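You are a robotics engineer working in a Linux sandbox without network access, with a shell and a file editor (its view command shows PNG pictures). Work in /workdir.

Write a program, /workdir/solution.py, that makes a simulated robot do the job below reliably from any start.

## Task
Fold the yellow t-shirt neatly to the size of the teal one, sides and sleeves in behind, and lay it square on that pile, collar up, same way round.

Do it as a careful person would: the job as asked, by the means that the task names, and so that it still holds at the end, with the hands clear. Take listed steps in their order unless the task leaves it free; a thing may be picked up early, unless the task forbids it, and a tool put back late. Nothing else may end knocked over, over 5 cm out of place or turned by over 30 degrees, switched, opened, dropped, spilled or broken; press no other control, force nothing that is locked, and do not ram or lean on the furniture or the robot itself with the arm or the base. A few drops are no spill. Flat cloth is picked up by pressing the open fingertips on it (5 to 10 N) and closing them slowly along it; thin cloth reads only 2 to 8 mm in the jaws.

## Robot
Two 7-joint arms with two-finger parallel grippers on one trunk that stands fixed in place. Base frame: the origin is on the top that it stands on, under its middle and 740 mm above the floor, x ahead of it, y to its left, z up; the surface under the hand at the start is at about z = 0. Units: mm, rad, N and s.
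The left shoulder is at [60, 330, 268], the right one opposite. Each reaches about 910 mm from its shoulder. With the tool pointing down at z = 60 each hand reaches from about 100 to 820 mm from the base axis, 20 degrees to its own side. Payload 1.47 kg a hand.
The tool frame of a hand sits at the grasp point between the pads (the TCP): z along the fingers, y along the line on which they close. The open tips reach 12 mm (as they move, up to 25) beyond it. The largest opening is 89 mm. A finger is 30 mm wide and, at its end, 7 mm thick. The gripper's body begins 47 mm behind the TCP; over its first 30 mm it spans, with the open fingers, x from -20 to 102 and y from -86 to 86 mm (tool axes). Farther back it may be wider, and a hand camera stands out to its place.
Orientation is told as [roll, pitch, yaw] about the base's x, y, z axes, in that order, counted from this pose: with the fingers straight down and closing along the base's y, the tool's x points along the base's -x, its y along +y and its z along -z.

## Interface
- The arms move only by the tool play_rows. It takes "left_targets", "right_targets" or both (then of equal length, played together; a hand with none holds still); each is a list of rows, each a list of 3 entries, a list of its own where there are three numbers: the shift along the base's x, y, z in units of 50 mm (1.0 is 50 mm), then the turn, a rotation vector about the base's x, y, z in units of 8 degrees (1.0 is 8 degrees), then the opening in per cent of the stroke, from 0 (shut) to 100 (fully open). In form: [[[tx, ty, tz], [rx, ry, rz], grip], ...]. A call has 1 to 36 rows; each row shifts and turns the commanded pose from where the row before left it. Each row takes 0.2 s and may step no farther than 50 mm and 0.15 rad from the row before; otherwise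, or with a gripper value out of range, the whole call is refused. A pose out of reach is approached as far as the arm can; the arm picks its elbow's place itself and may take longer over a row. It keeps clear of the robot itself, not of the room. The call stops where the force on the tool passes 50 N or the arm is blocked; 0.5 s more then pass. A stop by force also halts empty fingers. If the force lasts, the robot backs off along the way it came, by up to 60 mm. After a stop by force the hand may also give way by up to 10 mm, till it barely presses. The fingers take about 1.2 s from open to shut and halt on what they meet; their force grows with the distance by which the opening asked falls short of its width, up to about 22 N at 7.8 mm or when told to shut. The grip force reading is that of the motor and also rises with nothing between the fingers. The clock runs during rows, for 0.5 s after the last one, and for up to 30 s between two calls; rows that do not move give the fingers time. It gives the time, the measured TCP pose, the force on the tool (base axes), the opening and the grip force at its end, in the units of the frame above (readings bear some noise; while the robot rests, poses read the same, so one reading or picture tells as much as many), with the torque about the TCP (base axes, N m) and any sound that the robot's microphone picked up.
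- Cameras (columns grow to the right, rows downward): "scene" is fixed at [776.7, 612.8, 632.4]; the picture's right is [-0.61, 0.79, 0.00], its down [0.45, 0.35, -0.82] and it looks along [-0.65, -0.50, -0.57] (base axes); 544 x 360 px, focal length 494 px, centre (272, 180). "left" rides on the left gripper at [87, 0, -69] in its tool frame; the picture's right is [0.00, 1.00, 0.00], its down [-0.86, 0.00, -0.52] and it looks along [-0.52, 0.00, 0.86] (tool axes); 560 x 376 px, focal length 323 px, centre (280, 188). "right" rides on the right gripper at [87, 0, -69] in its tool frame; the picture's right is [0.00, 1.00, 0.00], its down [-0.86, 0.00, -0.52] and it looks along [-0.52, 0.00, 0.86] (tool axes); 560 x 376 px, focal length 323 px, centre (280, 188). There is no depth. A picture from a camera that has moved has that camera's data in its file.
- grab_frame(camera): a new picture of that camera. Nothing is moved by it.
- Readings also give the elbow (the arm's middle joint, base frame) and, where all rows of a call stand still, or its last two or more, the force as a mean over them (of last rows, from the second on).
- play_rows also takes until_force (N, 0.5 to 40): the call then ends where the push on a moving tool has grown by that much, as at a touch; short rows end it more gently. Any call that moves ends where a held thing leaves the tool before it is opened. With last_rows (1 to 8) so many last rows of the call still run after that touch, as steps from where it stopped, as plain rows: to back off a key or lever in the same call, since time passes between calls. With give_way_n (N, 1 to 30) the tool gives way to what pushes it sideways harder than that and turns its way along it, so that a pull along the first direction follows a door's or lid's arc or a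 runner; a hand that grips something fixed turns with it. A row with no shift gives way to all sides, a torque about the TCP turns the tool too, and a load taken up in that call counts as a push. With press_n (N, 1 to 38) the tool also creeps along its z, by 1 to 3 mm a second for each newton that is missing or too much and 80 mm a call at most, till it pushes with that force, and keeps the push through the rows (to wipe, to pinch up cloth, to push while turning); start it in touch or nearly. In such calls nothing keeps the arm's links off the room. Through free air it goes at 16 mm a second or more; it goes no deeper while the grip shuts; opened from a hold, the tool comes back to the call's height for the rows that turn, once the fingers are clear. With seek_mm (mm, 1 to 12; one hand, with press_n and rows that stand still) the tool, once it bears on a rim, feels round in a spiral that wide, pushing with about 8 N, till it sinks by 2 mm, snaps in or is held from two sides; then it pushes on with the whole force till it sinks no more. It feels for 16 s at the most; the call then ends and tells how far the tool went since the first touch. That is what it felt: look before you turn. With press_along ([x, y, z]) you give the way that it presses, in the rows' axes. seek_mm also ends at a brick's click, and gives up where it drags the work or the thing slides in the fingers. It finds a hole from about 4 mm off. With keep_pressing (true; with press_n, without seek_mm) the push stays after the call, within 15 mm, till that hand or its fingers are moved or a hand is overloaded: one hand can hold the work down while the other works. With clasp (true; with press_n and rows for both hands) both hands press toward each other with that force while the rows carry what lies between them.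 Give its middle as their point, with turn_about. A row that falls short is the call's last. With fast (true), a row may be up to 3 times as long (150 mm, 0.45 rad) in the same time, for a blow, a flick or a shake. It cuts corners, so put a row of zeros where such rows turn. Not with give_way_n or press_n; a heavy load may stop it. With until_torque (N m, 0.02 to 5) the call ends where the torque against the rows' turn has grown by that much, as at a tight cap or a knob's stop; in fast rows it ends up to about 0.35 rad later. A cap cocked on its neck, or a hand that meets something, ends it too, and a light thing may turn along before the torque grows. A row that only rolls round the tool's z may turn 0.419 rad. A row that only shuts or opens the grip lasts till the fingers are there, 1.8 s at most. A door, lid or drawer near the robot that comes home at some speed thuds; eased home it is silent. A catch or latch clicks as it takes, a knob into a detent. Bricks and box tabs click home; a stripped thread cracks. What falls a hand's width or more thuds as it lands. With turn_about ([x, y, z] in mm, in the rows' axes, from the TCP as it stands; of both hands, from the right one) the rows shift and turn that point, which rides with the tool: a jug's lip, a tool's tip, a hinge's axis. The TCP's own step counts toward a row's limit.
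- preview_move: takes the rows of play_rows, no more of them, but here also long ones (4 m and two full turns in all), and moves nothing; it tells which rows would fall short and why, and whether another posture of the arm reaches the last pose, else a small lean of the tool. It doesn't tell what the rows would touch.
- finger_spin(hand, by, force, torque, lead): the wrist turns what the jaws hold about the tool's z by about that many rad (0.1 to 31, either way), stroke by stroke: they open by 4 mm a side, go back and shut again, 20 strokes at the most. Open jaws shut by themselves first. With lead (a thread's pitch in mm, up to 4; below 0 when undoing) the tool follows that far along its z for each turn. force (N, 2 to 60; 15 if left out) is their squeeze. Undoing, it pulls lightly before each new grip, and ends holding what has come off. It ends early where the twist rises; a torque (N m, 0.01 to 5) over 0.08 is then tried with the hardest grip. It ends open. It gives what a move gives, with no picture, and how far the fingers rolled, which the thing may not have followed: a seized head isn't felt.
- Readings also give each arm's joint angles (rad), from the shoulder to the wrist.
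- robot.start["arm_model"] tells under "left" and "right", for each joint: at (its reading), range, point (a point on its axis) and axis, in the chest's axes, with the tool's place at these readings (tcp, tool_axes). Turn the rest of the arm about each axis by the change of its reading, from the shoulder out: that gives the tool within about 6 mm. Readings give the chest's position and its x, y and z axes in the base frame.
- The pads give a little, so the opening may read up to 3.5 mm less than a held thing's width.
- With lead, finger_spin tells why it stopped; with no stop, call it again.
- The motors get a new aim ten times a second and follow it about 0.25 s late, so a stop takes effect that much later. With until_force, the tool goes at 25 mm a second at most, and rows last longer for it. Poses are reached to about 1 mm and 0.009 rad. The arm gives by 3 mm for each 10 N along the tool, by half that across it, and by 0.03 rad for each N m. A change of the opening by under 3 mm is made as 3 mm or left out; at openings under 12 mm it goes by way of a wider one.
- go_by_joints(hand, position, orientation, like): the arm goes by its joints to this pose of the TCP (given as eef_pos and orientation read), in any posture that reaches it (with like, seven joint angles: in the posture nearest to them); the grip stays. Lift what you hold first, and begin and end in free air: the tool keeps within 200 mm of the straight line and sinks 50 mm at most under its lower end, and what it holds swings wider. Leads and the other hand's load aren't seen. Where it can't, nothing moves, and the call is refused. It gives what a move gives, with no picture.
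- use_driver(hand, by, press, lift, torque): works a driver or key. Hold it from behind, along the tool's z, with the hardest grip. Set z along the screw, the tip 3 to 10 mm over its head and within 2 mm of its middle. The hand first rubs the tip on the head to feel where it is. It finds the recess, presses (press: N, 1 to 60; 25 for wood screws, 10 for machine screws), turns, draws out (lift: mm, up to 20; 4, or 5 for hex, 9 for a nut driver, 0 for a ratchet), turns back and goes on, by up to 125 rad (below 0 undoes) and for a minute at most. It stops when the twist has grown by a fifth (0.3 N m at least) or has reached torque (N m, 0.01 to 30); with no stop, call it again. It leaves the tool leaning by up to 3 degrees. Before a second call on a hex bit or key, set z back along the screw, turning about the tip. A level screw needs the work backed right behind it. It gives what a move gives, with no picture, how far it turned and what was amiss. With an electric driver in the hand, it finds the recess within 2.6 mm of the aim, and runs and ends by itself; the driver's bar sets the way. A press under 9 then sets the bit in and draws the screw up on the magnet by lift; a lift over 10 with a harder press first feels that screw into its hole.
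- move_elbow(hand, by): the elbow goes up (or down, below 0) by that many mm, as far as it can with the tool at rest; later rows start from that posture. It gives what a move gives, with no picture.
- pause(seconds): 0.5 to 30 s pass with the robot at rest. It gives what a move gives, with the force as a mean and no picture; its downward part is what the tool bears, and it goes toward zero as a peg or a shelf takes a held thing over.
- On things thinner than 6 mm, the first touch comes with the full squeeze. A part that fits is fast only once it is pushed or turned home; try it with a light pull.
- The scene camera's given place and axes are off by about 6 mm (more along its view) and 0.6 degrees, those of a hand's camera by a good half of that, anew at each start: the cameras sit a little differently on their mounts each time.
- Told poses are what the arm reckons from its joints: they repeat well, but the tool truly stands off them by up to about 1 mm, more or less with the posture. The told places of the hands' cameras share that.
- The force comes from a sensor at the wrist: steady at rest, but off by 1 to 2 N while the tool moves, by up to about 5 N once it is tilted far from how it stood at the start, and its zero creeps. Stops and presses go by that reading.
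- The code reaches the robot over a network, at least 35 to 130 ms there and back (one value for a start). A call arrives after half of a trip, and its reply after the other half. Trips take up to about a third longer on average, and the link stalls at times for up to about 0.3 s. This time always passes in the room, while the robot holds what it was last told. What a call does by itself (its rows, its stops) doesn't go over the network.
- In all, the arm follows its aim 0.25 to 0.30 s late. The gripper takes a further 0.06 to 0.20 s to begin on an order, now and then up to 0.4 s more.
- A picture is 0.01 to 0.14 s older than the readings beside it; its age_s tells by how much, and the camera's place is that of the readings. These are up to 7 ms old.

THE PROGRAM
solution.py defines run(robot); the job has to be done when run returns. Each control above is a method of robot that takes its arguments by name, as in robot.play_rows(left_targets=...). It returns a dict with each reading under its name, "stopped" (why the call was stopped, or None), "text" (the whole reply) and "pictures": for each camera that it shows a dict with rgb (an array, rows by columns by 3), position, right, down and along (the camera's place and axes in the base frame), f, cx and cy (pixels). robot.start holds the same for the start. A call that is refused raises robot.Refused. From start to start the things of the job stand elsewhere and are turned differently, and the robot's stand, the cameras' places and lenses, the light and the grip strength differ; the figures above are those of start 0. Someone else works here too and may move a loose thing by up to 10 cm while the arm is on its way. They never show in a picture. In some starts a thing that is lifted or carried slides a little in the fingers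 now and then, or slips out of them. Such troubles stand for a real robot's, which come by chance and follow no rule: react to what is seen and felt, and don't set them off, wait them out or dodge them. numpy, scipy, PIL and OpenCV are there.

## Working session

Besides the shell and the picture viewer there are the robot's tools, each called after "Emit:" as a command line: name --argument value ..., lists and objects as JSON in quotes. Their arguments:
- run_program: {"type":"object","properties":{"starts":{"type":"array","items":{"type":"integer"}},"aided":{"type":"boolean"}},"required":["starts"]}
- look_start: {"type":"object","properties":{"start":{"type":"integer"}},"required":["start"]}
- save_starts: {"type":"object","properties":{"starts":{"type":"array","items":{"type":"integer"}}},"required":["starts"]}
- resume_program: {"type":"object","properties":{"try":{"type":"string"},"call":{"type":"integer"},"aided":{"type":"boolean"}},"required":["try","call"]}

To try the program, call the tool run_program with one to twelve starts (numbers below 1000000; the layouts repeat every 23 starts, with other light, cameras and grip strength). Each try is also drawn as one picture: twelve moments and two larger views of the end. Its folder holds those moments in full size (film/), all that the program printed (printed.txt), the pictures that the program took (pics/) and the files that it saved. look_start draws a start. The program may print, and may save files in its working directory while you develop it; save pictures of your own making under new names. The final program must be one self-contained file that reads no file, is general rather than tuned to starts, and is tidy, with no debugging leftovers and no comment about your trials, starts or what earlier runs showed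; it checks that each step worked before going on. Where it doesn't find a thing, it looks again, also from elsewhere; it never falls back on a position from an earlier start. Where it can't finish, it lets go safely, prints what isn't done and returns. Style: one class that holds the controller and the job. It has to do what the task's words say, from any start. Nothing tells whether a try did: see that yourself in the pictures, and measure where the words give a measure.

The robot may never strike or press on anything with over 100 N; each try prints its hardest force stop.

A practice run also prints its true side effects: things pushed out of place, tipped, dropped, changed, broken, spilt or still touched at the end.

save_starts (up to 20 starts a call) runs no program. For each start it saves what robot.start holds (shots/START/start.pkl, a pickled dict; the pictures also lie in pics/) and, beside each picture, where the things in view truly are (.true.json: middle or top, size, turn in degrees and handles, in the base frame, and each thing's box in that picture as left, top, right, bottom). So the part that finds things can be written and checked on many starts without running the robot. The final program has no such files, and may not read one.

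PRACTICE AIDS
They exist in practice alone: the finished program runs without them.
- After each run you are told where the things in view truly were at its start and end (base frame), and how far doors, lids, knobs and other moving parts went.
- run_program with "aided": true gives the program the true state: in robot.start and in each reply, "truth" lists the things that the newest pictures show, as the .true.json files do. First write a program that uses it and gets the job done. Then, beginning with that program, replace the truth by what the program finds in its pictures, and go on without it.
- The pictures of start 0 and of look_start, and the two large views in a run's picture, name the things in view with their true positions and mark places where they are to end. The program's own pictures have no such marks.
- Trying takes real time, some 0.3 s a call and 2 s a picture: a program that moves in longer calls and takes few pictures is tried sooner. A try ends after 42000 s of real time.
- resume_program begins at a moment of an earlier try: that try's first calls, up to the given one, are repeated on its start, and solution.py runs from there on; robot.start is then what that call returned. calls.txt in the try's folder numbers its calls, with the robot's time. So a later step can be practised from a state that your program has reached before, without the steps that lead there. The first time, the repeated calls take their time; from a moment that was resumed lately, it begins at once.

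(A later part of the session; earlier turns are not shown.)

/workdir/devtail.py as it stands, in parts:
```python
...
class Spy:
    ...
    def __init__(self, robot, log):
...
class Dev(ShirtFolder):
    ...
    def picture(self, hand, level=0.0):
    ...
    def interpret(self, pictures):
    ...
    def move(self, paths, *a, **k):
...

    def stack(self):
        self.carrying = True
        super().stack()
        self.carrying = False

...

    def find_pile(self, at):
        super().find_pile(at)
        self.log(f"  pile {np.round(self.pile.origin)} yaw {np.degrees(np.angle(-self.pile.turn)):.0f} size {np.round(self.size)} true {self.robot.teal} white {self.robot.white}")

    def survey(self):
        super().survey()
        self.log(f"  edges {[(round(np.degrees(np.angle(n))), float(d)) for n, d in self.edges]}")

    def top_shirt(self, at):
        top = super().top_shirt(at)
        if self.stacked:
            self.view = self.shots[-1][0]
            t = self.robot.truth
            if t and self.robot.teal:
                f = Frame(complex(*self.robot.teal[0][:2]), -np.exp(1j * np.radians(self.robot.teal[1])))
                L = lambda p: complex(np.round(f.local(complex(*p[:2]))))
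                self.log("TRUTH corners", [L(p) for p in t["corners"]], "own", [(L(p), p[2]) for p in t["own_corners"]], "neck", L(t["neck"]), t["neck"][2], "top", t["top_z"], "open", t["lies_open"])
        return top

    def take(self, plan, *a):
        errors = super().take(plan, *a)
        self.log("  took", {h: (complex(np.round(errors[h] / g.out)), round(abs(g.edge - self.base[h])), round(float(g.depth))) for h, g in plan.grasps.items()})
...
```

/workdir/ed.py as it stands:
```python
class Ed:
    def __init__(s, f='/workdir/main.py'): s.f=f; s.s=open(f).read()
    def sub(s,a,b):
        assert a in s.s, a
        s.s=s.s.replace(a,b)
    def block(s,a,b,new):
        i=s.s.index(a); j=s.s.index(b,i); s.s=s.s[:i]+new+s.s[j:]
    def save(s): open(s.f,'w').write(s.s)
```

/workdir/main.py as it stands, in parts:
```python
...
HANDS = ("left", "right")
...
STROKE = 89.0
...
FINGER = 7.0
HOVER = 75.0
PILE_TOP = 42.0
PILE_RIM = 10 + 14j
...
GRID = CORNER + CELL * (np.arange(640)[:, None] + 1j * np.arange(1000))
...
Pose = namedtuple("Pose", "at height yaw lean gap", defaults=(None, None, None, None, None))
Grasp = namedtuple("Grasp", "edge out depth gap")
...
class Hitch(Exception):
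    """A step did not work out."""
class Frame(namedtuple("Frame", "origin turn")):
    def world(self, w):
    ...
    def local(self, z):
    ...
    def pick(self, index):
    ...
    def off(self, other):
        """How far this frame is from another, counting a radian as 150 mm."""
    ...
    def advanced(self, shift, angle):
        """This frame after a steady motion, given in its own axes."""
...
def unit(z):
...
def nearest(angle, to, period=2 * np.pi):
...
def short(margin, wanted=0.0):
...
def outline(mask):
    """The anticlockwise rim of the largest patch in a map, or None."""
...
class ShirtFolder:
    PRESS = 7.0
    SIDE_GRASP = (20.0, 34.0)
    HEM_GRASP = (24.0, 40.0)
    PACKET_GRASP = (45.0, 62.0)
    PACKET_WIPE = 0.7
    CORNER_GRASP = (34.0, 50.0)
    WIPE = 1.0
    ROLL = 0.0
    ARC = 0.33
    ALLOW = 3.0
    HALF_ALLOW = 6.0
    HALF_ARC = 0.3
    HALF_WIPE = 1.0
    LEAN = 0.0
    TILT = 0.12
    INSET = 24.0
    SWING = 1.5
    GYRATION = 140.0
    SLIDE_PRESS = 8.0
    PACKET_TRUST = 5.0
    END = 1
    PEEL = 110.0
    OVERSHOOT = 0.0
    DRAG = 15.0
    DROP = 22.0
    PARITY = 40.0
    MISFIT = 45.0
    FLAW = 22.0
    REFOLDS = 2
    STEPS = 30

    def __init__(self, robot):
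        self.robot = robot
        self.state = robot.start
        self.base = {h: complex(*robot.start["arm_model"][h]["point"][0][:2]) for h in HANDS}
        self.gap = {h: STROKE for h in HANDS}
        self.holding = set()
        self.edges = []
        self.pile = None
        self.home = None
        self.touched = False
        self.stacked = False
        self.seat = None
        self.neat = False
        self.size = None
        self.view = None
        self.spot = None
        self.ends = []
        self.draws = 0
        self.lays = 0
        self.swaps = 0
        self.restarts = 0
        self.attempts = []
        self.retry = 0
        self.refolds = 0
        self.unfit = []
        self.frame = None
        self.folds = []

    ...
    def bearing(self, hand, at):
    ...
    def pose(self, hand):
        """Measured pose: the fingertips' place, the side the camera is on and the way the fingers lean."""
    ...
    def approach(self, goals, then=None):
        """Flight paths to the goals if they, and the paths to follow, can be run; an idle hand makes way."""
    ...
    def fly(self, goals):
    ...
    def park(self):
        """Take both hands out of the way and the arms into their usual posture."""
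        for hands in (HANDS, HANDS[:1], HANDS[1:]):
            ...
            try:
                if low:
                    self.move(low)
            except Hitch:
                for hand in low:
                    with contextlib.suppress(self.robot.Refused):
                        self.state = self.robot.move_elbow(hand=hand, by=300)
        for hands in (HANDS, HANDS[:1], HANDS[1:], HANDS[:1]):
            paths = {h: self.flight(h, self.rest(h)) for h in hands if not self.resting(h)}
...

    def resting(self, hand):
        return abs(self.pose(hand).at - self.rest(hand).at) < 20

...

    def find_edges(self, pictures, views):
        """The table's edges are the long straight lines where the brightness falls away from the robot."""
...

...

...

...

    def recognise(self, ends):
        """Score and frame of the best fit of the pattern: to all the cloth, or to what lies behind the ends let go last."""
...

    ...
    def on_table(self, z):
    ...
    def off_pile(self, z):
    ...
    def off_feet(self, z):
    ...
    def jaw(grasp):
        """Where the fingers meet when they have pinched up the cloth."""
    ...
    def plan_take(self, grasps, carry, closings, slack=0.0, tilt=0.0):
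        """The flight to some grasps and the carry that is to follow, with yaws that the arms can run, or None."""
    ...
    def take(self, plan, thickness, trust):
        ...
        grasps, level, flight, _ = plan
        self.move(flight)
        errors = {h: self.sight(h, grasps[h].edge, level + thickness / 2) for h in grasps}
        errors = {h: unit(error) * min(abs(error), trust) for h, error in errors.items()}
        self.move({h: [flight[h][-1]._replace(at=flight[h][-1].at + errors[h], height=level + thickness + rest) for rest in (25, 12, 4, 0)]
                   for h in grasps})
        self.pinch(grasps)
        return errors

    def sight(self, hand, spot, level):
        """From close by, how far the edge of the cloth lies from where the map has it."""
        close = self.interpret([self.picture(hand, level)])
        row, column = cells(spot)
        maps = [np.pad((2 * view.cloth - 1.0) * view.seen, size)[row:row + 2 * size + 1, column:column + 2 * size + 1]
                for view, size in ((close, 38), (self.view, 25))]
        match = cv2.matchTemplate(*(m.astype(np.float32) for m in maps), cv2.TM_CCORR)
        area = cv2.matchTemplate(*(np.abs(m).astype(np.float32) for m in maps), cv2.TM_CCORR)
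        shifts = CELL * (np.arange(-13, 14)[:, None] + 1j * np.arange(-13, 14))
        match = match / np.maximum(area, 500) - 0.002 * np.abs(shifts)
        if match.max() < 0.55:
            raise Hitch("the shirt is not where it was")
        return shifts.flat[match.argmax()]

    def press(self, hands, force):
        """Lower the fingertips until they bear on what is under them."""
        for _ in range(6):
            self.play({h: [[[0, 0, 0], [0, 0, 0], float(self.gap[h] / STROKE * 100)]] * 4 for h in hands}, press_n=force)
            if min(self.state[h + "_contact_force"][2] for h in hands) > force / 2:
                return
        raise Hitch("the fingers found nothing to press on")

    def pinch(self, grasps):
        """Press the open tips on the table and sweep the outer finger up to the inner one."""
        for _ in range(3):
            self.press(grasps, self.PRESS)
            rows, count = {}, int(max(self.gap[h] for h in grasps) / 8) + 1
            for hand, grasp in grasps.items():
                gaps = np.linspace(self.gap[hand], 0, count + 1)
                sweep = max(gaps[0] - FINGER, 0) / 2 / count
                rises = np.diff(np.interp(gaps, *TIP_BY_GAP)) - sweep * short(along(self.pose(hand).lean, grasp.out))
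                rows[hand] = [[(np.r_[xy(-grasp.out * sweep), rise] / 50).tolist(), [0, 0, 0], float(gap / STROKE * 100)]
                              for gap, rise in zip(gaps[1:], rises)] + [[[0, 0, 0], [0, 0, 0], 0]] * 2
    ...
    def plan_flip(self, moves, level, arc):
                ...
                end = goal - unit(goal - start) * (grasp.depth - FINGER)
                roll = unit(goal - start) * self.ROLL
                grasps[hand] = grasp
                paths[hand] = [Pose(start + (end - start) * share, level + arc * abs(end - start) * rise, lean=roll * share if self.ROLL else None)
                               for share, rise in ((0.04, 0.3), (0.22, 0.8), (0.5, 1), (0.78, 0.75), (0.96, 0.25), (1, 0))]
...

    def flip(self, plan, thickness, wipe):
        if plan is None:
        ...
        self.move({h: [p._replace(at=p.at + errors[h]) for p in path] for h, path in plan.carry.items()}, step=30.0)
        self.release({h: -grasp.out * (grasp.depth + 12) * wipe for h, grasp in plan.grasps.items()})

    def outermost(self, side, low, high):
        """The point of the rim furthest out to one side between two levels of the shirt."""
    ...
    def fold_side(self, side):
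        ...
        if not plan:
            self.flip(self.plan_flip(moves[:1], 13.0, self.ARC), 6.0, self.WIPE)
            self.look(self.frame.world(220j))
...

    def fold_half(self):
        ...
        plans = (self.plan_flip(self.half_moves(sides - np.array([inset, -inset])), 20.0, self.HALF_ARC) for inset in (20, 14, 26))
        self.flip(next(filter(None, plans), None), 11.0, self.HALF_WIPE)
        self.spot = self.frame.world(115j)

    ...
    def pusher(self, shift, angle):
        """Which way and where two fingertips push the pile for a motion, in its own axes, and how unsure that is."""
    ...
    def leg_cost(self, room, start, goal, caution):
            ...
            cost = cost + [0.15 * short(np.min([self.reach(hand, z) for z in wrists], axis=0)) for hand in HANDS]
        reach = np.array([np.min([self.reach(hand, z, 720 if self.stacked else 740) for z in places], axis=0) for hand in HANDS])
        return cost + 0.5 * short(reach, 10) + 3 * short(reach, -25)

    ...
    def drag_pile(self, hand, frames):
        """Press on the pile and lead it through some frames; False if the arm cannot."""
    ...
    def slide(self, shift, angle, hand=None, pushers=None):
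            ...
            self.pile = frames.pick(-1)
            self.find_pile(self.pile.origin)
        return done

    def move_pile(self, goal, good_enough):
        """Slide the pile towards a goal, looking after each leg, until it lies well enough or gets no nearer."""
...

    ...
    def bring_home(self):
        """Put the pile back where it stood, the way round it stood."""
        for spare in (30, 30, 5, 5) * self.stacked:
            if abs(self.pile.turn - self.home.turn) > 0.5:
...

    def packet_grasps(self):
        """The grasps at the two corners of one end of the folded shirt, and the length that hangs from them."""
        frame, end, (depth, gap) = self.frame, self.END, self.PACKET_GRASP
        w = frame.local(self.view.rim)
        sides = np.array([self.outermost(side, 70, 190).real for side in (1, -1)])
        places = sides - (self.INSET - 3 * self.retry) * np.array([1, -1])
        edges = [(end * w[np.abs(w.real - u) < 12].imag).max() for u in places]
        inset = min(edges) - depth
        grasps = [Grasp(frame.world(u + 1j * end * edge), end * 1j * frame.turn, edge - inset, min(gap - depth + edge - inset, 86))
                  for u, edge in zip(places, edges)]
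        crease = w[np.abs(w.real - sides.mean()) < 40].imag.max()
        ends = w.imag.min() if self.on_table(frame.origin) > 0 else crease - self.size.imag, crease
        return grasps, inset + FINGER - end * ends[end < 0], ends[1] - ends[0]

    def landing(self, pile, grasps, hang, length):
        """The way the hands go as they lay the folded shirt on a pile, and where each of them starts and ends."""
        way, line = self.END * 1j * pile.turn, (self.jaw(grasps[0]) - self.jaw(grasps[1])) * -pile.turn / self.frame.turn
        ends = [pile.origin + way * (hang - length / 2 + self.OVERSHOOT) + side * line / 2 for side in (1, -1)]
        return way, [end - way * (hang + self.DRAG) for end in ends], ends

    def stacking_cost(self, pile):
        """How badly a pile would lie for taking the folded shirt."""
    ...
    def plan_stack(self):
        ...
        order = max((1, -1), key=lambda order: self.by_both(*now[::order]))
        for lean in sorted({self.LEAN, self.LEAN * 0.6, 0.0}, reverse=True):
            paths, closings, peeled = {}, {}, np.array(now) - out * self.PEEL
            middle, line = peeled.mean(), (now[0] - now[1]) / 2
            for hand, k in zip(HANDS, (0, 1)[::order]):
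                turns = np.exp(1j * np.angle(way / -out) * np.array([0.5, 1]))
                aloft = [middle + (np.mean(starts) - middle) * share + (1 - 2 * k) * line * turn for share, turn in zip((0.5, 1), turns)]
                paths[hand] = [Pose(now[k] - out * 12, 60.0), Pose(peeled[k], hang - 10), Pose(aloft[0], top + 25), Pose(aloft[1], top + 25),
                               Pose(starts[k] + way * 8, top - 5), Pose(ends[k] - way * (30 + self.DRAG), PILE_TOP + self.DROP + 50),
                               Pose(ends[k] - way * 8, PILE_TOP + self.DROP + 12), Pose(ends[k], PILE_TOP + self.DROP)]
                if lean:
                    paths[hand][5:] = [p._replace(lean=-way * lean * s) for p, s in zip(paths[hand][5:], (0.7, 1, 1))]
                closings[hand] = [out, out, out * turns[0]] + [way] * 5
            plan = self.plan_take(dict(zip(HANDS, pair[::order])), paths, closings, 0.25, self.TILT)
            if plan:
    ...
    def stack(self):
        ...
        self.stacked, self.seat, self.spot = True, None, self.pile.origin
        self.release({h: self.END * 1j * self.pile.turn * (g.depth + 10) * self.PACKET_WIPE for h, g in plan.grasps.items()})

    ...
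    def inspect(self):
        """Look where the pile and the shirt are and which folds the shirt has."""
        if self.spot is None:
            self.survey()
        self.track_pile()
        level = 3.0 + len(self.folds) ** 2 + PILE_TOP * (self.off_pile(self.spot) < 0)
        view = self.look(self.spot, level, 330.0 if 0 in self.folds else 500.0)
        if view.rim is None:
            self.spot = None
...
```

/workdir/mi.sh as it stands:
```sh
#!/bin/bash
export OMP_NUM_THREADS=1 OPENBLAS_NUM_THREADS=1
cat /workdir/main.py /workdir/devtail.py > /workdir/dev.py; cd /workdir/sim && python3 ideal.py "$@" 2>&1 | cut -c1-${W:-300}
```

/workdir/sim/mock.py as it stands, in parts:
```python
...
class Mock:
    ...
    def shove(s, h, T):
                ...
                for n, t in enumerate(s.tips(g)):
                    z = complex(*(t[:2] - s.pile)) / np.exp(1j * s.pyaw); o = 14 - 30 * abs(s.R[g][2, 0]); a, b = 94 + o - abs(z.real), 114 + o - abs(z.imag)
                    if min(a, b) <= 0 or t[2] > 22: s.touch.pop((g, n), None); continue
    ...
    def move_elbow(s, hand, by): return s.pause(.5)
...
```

```bash
cd /workdir
cp main.py main_016.py
python3 - <<'E'
from ed import Ed
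e=Ed()
e.block('    PRESS = 7.0','    def __init__(self, robot):','''    PRESS = 7.0
    SIDE_GRASP = (20.0, 34.0)
    HEM_GRASP = (24.0, 40.0)
    PACKET_GRASP = (45.0, 62.0)
    PACKET_WIPE = 0.7
    CORNER_GRASP = (34.0, 50.0)
    ARC = 0.33
    ALLOW = 3.0
    HALF_ALLOW = 6.0
    HALF_ARC = 0.3
    TILT = 0.12
    INSET = 24.0
    SWING = 1.5
    GYRATION = 140.0
    SLIDE_PRESS = 18.0
    PUSH_LEAN = 0.08
    PUSH_HEIGHT = -7.0
    PACKET_TRUST = 5.0
    PEEL = 110.0
    DRAG = 15.0
    DROP = 22.0
    PARITY = 40.0
    MISFIT = 45.0
    FLAW = 22.0
    REFOLDS = 2
    STEPS = 30
    SPIN = True

''')
# fold knobs
e.sub('''                roll = unit(goal - start) * self.ROLL
''','')
e.sub('''rise, lean=roll * share if self.ROLL else None)''','''rise)''')
e.sub('def flip(self, plan, thickness, wipe):','def flip(self, plan, thickness):')
e.sub('(grasp.depth + 12) * wipe for','(grasp.depth + 12) for')
e.sub(', 6.0, self.WIPE)',', 6.0)')
e.sub(', 11.0, self.HALF_WIPE)',', 11.0)')
# carry knobs
e.block('    def packet_grasps(self):','    def stacking_cost','''    def packet_grasps(self):
        """The grasps at the two corners of the folded shirt's lower end, the length that hangs from them and its whole length."""
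        frame, (depth, gap) = self.frame, self.PACKET_GRASP
        w = frame.local(self.view.rim)
        sides = np.array([self.outermost(side, 70, 190).real for side in (1, -1)])
        places = sides - (self.INSET - 3 * self.retry) * np.array([1, -1])
        edges = [w[np.abs(w.real - u) < 12].imag.max() for u in places]
        inset = min(edges) - depth
        grasps = [Grasp(frame.world(u + 1j * edge), 1j * frame.turn, edge - inset, min(gap - depth + edge - inset, 86))
                  for u, edge in zip(places, edges)]
        crease = w[np.abs(w.real - sides.mean()) < 40].imag.max()
        collar = w.imag.min() if self.on_table(frame.origin) > 0 else crease - self.size.imag
        return grasps, inset + FINGER - collar, crease - collar

    def landing(self, pile, grasps, hang, length):
        """The way the hands go as they lay the folded shirt on a pile, and where each of them starts and ends."""
        way, line = 1j * pile.turn, (self.jaw(grasps[0]) - self.jaw(grasps[1])) * -pile.turn / self.frame.turn
        ends = [pile.origin + way * (hang - length / 2) + side * line / 2 for side in (1, -1)]
        return way, [end - way * (hang + self.DRAG) for end in ends], ends

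''')
e.block('''        for lean in sorted({self.LEAN''','    def stack(self):','''        paths, closings, peeled = {}, {}, np.array(now) - out * self.PEEL
        middle, line = peeled.mean(), (now[0] - now[1]) / 2
        turns = np.exp(1j * np.angle(way / -out) * np.array([0.5, 1]))
        for hand, k in zip(HANDS, (0, 1)[::order]):
            aloft = [middle + (np.mean(starts) - middle) * share + (1 - 2 * k) * line * turn for share, turn in zip((0.5, 1), turns)]
            paths[hand] = [Pose(now[k] - out * 12, 60.0), Pose(peeled[k], hang - 10), Pose(aloft[0], top + 25), Pose(aloft[1], top + 25),
                           Pose(starts[k] + way * 8, top - 5), Pose(ends[k] - way * (30 + self.DRAG), PILE_TOP + self.DROP + 50),
                           Pose(ends[k] - way * 8, PILE_TOP + self.DROP + 12), Pose(ends[k], PILE_TOP + self.DROP)]
            closings[hand] = [out, out, out * turns[0]] + [way] * 5
        return self.plan_take(dict(zip(HANDS, pair[::order])), paths, closings, 0.25, self.TILT)

''')
e.sub('self.END * 1j * self.pile.turn','1j * self.pile.turn')
# pile moves
e.block('''        if self.stacked:
            way, contact, doubt = self.pusher(shift, angle)''','''        reach = np.array(''','''        if self.stacked:
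            way, contact, doubt = self.pusher(shift, angle)
            places = [frames[0].world(contact - 50 * way)] + [frame.world(contact - 10 * way) for frame in frames]
            cameras = [frame.world(contact - 130 * way) for frame in frames]
            cost = cost + caution * np.minimum(doubt, 150) * (1 + np.abs(shift) / 150)
            cost += short(np.min([self.off_feet(z) for z in places + cameras], axis=0), 60)
            twists = [[np.angle(-way * frame.turn / (z - self.base[hand])) for z, frame in zip(places[1:], frames)] for hand in HANDS]
            cost = cost + np.minimum(300 * short(2.75 - np.abs(np.unwrap(twists, axis=1)).max(axis=1)), 80)
''')
e.block('''        self.move(flight)
        self.move({hand: [Pose(height=PILE_TOP - 8''','''    def move_pile(self''','''        self.move(flight)
        self.raise_elbow(hand)
        self.move({hand: [Pose(height=PILE_TOP - 8, lean=0j)]}, step=25.0)
        self.press([hand], self.SLIDE_PRESS)
        if self.pose(hand).height < PILE_TOP / 4:
            raise Hitch("the pile is not where it was")
        self.move({hand: [p._replace(height=None) for p in path[1:]]}, step=30.0, dwell=1, press_n=self.SLIDE_PRESS)
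        self.pile = frames.pick(np.abs(places - self.pose(hand).at).argmin())
        self.move({hand: [Pose(height=HOVER + 25)]})
        return True

    def push_pile(self, frames, pushers, slack=0.0):
        """Push the pile at its foot through some frames, each hand the way and at the place given; False if the arms cannot."""
        paths, steps = {}, frames.pick([0, *range(len(frames.origin)), -1])
        for hand, (way, contact) in pushers.items():
            places = steps.world(contact - way * np.r_[46, np.full(len(frames.origin), 9 + slack), 38])
            bearings, yaws = self.bearing(hand, places), np.unwrap(np.angle(-way * steps.turn))
            yaws += nearest(yaws.mean(), bearings.mean()) - yaws.mean()
            if np.abs(yaws - bearings).max() > 2.97:
                return False
            path = [Pose(at, self.PUSH_HEIGHT, yaw, self.PUSH_LEAN * way * turn, STROKE) for at, yaw, turn in zip(places, yaws, steps.turn)]
            paths[hand] = path + [path[-1]._replace(height=HOVER + 35)]
        flight = self.approach({h: path[0]._replace(height=HOVER + 35) for h, path in paths.items()}, paths)
        if flight is None:
            return False
        self.move(flight)
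        self.move({h: [path[0]._replace(height=height) for height in (20.0, 4.0)] + path for h, path in paths.items()}, step=28.0)
        self.pile = frames.pick(-1)
        return True

    def slide(self, shift, angle, hand=None, pushers=None):
        """Move the pile by a steady motion and measure it afresh; False if the arms cannot."""
        shares = np.linspace(0, 1, int(abs(shift) / 55 + abs(angle) / 0.26) + 2)
        frames, self.touched = self.pile.advanced(shift * shares, angle * shares), True
        self.park()
        if pushers:
            done = self.push_pile(frames, pushers, 3.0)
        elif self.stacked:
            done = self.push_pile(frames, {hand: self.pusher(shift, angle)[:2]})
        else:
            done = self.drag_pile(hand, frames)
        if done:
            self.find_pile()
        return done

''')
e.sub("(30, 30, 5, 5) * self.stacked:","(30, 30, 5, 5) * self.stacked * self.SPIN:")
e.sub('''    def resting(self, hand):''','''    def raise_elbow(self, hand):
        if abs(self.state[hand + "_joint angles"][2]) > 0.4:
            with contextlib.suppress(self.robot.Refused):
                self.state = self.robot.move_elbow(hand=hand, by=300)

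    def resting(self, hand):''')
e.sub('''                for hand in low:
                    with contextlib.suppress(self.robot.Refused):
                        self.state = self.robot.move_elbow(hand=hand, by=300)
''','''                for hand in low:
                    self.raise_elbow(hand)
''')
# finding the pile again
e.block('''    def survey(self):''','''    def find_edges''','''    def survey(self):
        """Look over the whole table for its edges and the shirt; gives the middle of what shows of the pile."""
        pictures = []
        for spot, lean in ((340 + 200j, 31), (310 + 560j, 35), (570 + 200j, 40)):
            spots = {"left": spot, "right": spot.conjugate()}
            self.fly({h: Pose(at, 480.0, self.bearing(h, at), np.radians(lean) * unit(at - self.base[h]), STROKE)
                      for h, at in spots.items()})
            pictures += [self.picture(h) for h in HANDS]
        self.edges = []
        self.find_edges(pictures, [self.interpret([p]) for p in pictures])
        view = self.interpret(pictures)
        if view.rim is None:
            raise Hitch("the shirt is not to be seen")
        self.spot, teal = view.rim.mean(), outline(view.teal & (self.on_table(GRID) > 0))
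        return self.spot if teal is None or self.stacked else teal.mean()

''')
e.block('''    def find_pile(self, at):''','''    def recognise''','''    def measure_pile(self, at):
        """Measure the pile near a place; False if it does not show whole there."""
        top = self.top_shirt(at)
        if top is None or self.pile and not self.stacked and abs(top.size + PILE_RIM - self.size) > 16:
            return False
        if self.pile is None:
            self.home, self.size = top.frame, top.size + PILE_RIM
        self.pile = top.frame.advanced(*self.seat) if self.stacked else top.frame
        return True

    def find_pile(self):
        """Measure the pile where it should be, or else wherever it is; False if the shirt covers part of it."""
        if self.pile and self.measure_pile(self.pile.origin):
            return True
        at = self.survey()
        if self.measure_pile(at):
            return True
        if self.pile is None or self.stacked:
            raise Hitch("the pile cannot be measured")
        if self.off_pile(at) > 0:
            self.pile = self.pile._replace(origin=at)
        return False

    def track_pile(self):
        """Find the pile; if someone else has moved it, its place has moved with it."""
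        before = self.pile
        if self.find_pile():
            if before and not self.touched and self.pile.off(before) > 15:
                self.home = Frame(self.home.origin + self.pile.origin - before.origin, self.home.turn * self.pile.turn / before.turn)
            self.touched = False

''')
e.sub('''            self.find_pile(self.pile.origin)
        self.bring_home()''','''            self.find_pile()
        self.bring_home()''')
e.sub('''        if self.spot is None:
            self.survey()
        self.track_pile()
''','''        self.track_pile()
        if self.spot is None:
            self.survey()
''')
e.save()
e=Ed('/workdir/devtail.py')
e.sub('''    def find_pile(self, at):
        super().find_pile(at)
''','''    def find_pile(self):
        found = super().find_pile()
''')
e.sub('''white {self.robot.white}")
''','''white {self.robot.white} found {found}")
        return found
''')
e.sub('''        super().survey()
        self.log(f"  edges {[(round(np.degrees(np.angle(n))), float(d)) for n, d in self.edges]}")
''','''        at = super().survey()
        self.log(f"  edges {[(round(np.degrees(np.angle(n))), float(d)) for n, d in self.edges]}")
        return at
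''')
e.save()
e=Ed('/workdir/sim/mock.py')
e.sub("o = 14 - 30 * abs(s.R[g][2, 0])","o = 11.5 - 12 * abs(s.R[g][2, 0])")
e.save()
E
grep -n "END\|LEAN\|ROLL\|WIPE\|OVERSHOOT" main.py devtail.py; time ./mi.sh "range(23)" "" | cut -c1-260
```

```text
main.py:190:    PACKET_WIPE = 0.7
main.py:201:    PUSH_LEAN = 0.08
main.py:1196:            path = [Pose(at, self.PUSH_HEIGHT, yaw, self.PUSH_LEAN * way * turn, STROKE) for at, yaw, turn in zip(places, yaws, steps.turn)]
main.py:1344:        self.release({h: 1j * self.pile.turn * (g.depth + 10) * self.PACKET_WIPE for h, g in plan.grasps.items()})
0 L0 OK   t=390 act=0 prev=57 wall=22 {'off': [5, 1], 'edges': [-18.0, -3.0, -13.0, -5.0], 'neck': [-15, -1], 'top': 58, 'red': 1798, 'fill': 0.89, 'ops': 'dLLLLfffS'} | The yellow shirt lies folded on the pile. | []
2 L2 OK   t=512 act=0 prev=81 wall=26 {'off': [10, 0], 'edges': [-14.0, 2.0, -2.0, 6.0], 'neck': [-19, 10], 'top': 58, 'red': 1799, 'fill': 0.89, 'ops': 'ddLLLLfffS'} | The yellow shirt lies folded on the pile. | []
1 L1 FAIL t=1321 act=0 prev=242 wall=64 {'off': [6, 5], 'edges': [-259.0, 46.0, -209.0, -14.0], 'neck': [-96, 199], 'top': 8, 'red': 0, 'fill': 0.31, 'ops': 'ddLLdLLdLLdLLdLLdLLdLLdLLdLLdL'} | Not done: the yellow shirt does not lie folded on the pile. | ['bum
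3 L3 OK   t=475 act=0 prev=75 wall=26 {'off': [3, 1], 'edges': [-2.0, 8.0, -10.0, -1.0], 'neck': [2, 1], 'top': 58, 'red': 1807, 'fill': 0.92, 'ops': 'dLLLfffS'} | The yellow shirt lies folded on the pile. | []
5 L5 OK   t=442 act=0 prev=65 wall=24 {'off': [10, 3], 'edges': [-17.0, 3.0, -6.0, 3.0], 'neck': [-24, 7], 'top': 58, 'red': 1797, 'fill': 0.87, 'ops': 'ddLLLLfffS'} | The yellow shirt lies folded on the pile. | []
6 L6 OK   t=425 act=0 prev=62 wall=22 {'off': [3, -1], 'edges': [-2.0, 6.0, -17.0, -9.0], 'neck': [-4, -6], 'top': 58, 'red': 1813, 'fill': 0.92, 'ops': 'ddLLLLfffS'} | The yellow shirt lies folded on the pile. | []
7 L7 FAIL t=1085 act=0 prev=189 wall=65 {'off': [9, 1], 'edges': [-209.0, 65.0, 190.0, 349.0], 'neck': [142, 346], 'top': 7, 'red': 0, 'fill': 0.18, 'ops': 'dLLLLLLLdLLLLLfxxxdLLLLLLLfxx'} | Not done: the yellow shirt does not lie folded on the pile. | ["856 l
8 L8 OK   t=472 act=0 prev=74 wall=27 {'off': [12, 3], 'edges': [2.0, 14.0, -8.0, -0.0], 'neck': [10, 2], 'top': 58, 'red': 1804, 'fill': 0.9, 'ops': 'ddLLLfffS'} | The yellow shirt lies folded on the pile. | []
4 L4 FAIL t=3574 act=0 prev=798 wall=154 {'off': [111, 8], 'edges': [-6.0, 11.0, -1.0, 4.0], 'neck': [11, 11], 'top': 58, 'red': 1798, 'fill': 0.89, 'ops': 'dLLLfffS'} | Not done: the pile is not back in its place. | []
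9 L9 OK   t=513 act=0 prev=79 wall=32 {'off': [4, -1], 'edges': [-9.0, 8.0, -7.0, 1.0], 'neck': [-6, 4], 'top': 58, 'red': 1817, 'fill': 0.89, 'ops': 'ddLLLLfffS'} | The yellow shirt lies folded on the pile. | []
10 L10 OK   t=417 act=0 prev=64 wall=26 {'off': [8, 1], 'edges': [-9.0, 4.0, -2.0, 4.0], 'neck': [-15, 10], 'top': 58, 'red': 1797, 'fill': 0.89, 'ops': 'dLLLLfffS'} | The yellow shirt lies folded on the pile. | []
11 L11 OK   t=419 act=0 prev=61 wall=22 {'off': [10, 0], 'edges': [-2.0, 5.0, -5.0, -1.0], 'neck': [2, 5], 'top': 58, 'red': 1799, 'fill': 0.91, 'ops': 'ddLLLLfffS'} | The yellow shirt lies folded on the pile. | []
12 L12 OK   t=399 act=0 prev=64 wall=22 {'off': [14, 2], 'edges': [-5.0, 14.0, -9.0, 4.0], 'neck': [19, 5], 'top': 58, 'red': 1798, 'fill': 0.87, 'ops': 'dLLLfffS'} | The yellow shirt lies folded on the pile. | []
13 L13 OK   t=417 act=0 prev=63 wall=21 {'off': [8, 1], 'edges': [-14.0, 5.0, -11.0, -2.0], 'neck': [-11, 0], 'top': 58, 'red': 1800, 'fill': 0.88, 'ops': 'ddLLLfffS'} | The yellow shirt lies folded on the pile. | []
15 L15 OK   t=380 act=0 prev=56 wall=21 {'off': [4, 1], 'edges': [2.0, 8.0, -5.0, 3.0], 'neck': [5, 5], 'top': 58, 'red': 1793, 'fill': 0.92, 'ops': 'dLLLLfffS'} | The yellow shirt lies folded on the pile. | []
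14 L14 OK   t=939 act=0 prev=151 wall=49 {'off': [14, 0], 'edges': [-7.0, 1.0, -6.0, -2.0], 'neck': [-13, 6], 'top': 58, 'red': 1798, 'fill': 0.89, 'ops': 'ddLLLfffSddLLLLLfffS'} | The yellow shirt lies folded on the pile. | ['667 right: stretched or joint at 
16 L16 OK   t=456 act=0 prev=71 wall=28 {'off': [5, 0], 'edges': [-6.0, 6.0, -7.0, 3.0], 'neck': [-2, 4], 'top': 58, 'red': 1793, 'fill': 0.91, 'ops': 'ddLLLLfffS'} | The yellow shirt lies folded on the pile. | []
17 L17 OK   t=499 act=0 prev=78 wall=29 {'off': [8, 0], 'edges': [-8.0, -2.0, -8.0, 8.0], 'neck': [-13, 3], 'top': 58, 'red': 1799, 'fill': 0.91, 'ops': 'ddLLLfffS'} | The yellow shirt lies folded on the pile. | []
18 L18 OK   t=373 act=0 prev=57 wall=19 {'off': [7, -1], 'edges': [-15.0, 1.0, -16.0, -5.0], 'neck': [-7, -5], 'top': 58, 'red': 1801, 'fill': 0.9, 'ops': 'dLLLfffS'} | The yellow shirt lies folded on the pile. | []
19 L19 OK   t=420 act=0 prev=64 wall=21 {'off': [13, 0], 'edges': [2.0, 13.0, -14.0, -4.0], 'neck': [11, -2], 'top': 58, 'red': 1799, 'fill': 0.9, 'ops': 'ddLLLfffS'} | The yellow shirt lies folded on the pile. | []
20 L20 OK   t=457 act=0 prev=71 wall=22 {'off': [14, 2], 'edges': [-5.0, 1.0, -4.0, 4.0], 'neck': [-3, 6], 'top': 58, 'red': 1805, 'fill': 0.91, 'ops': 'ddLLLfffS'} | The yellow shirt lies folded on the pile. | ['bump']
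21 L21 OK   t=428 act=0 prev=66 wall=21 {'off': [7, 4], 'edges': [-5.0, 14.0, -1.0, 8.0], 'neck': [9, 12], 'top': 58, 'red': 1798, 'fill': 0.87, 'ops': 'dLLLLfffS'} | The yellow shirt lies folded on the pile. | []
22 L22 OK   t=587 act=0 prev=113 wall=24 {'off': [6, 0], 'edges': [-2.0, 9.0, 4.0, 10.0], 'neck': [-4, 15], 'top': 58, 'red': 1793, 'fill': 0.89, 'ops': 'ddLLdLLLfffS'} | The yellow shirt lies folded on the pile. | ['bump']
real	6m42.788s
user	12m20.208s
sys	0m5.705s
```

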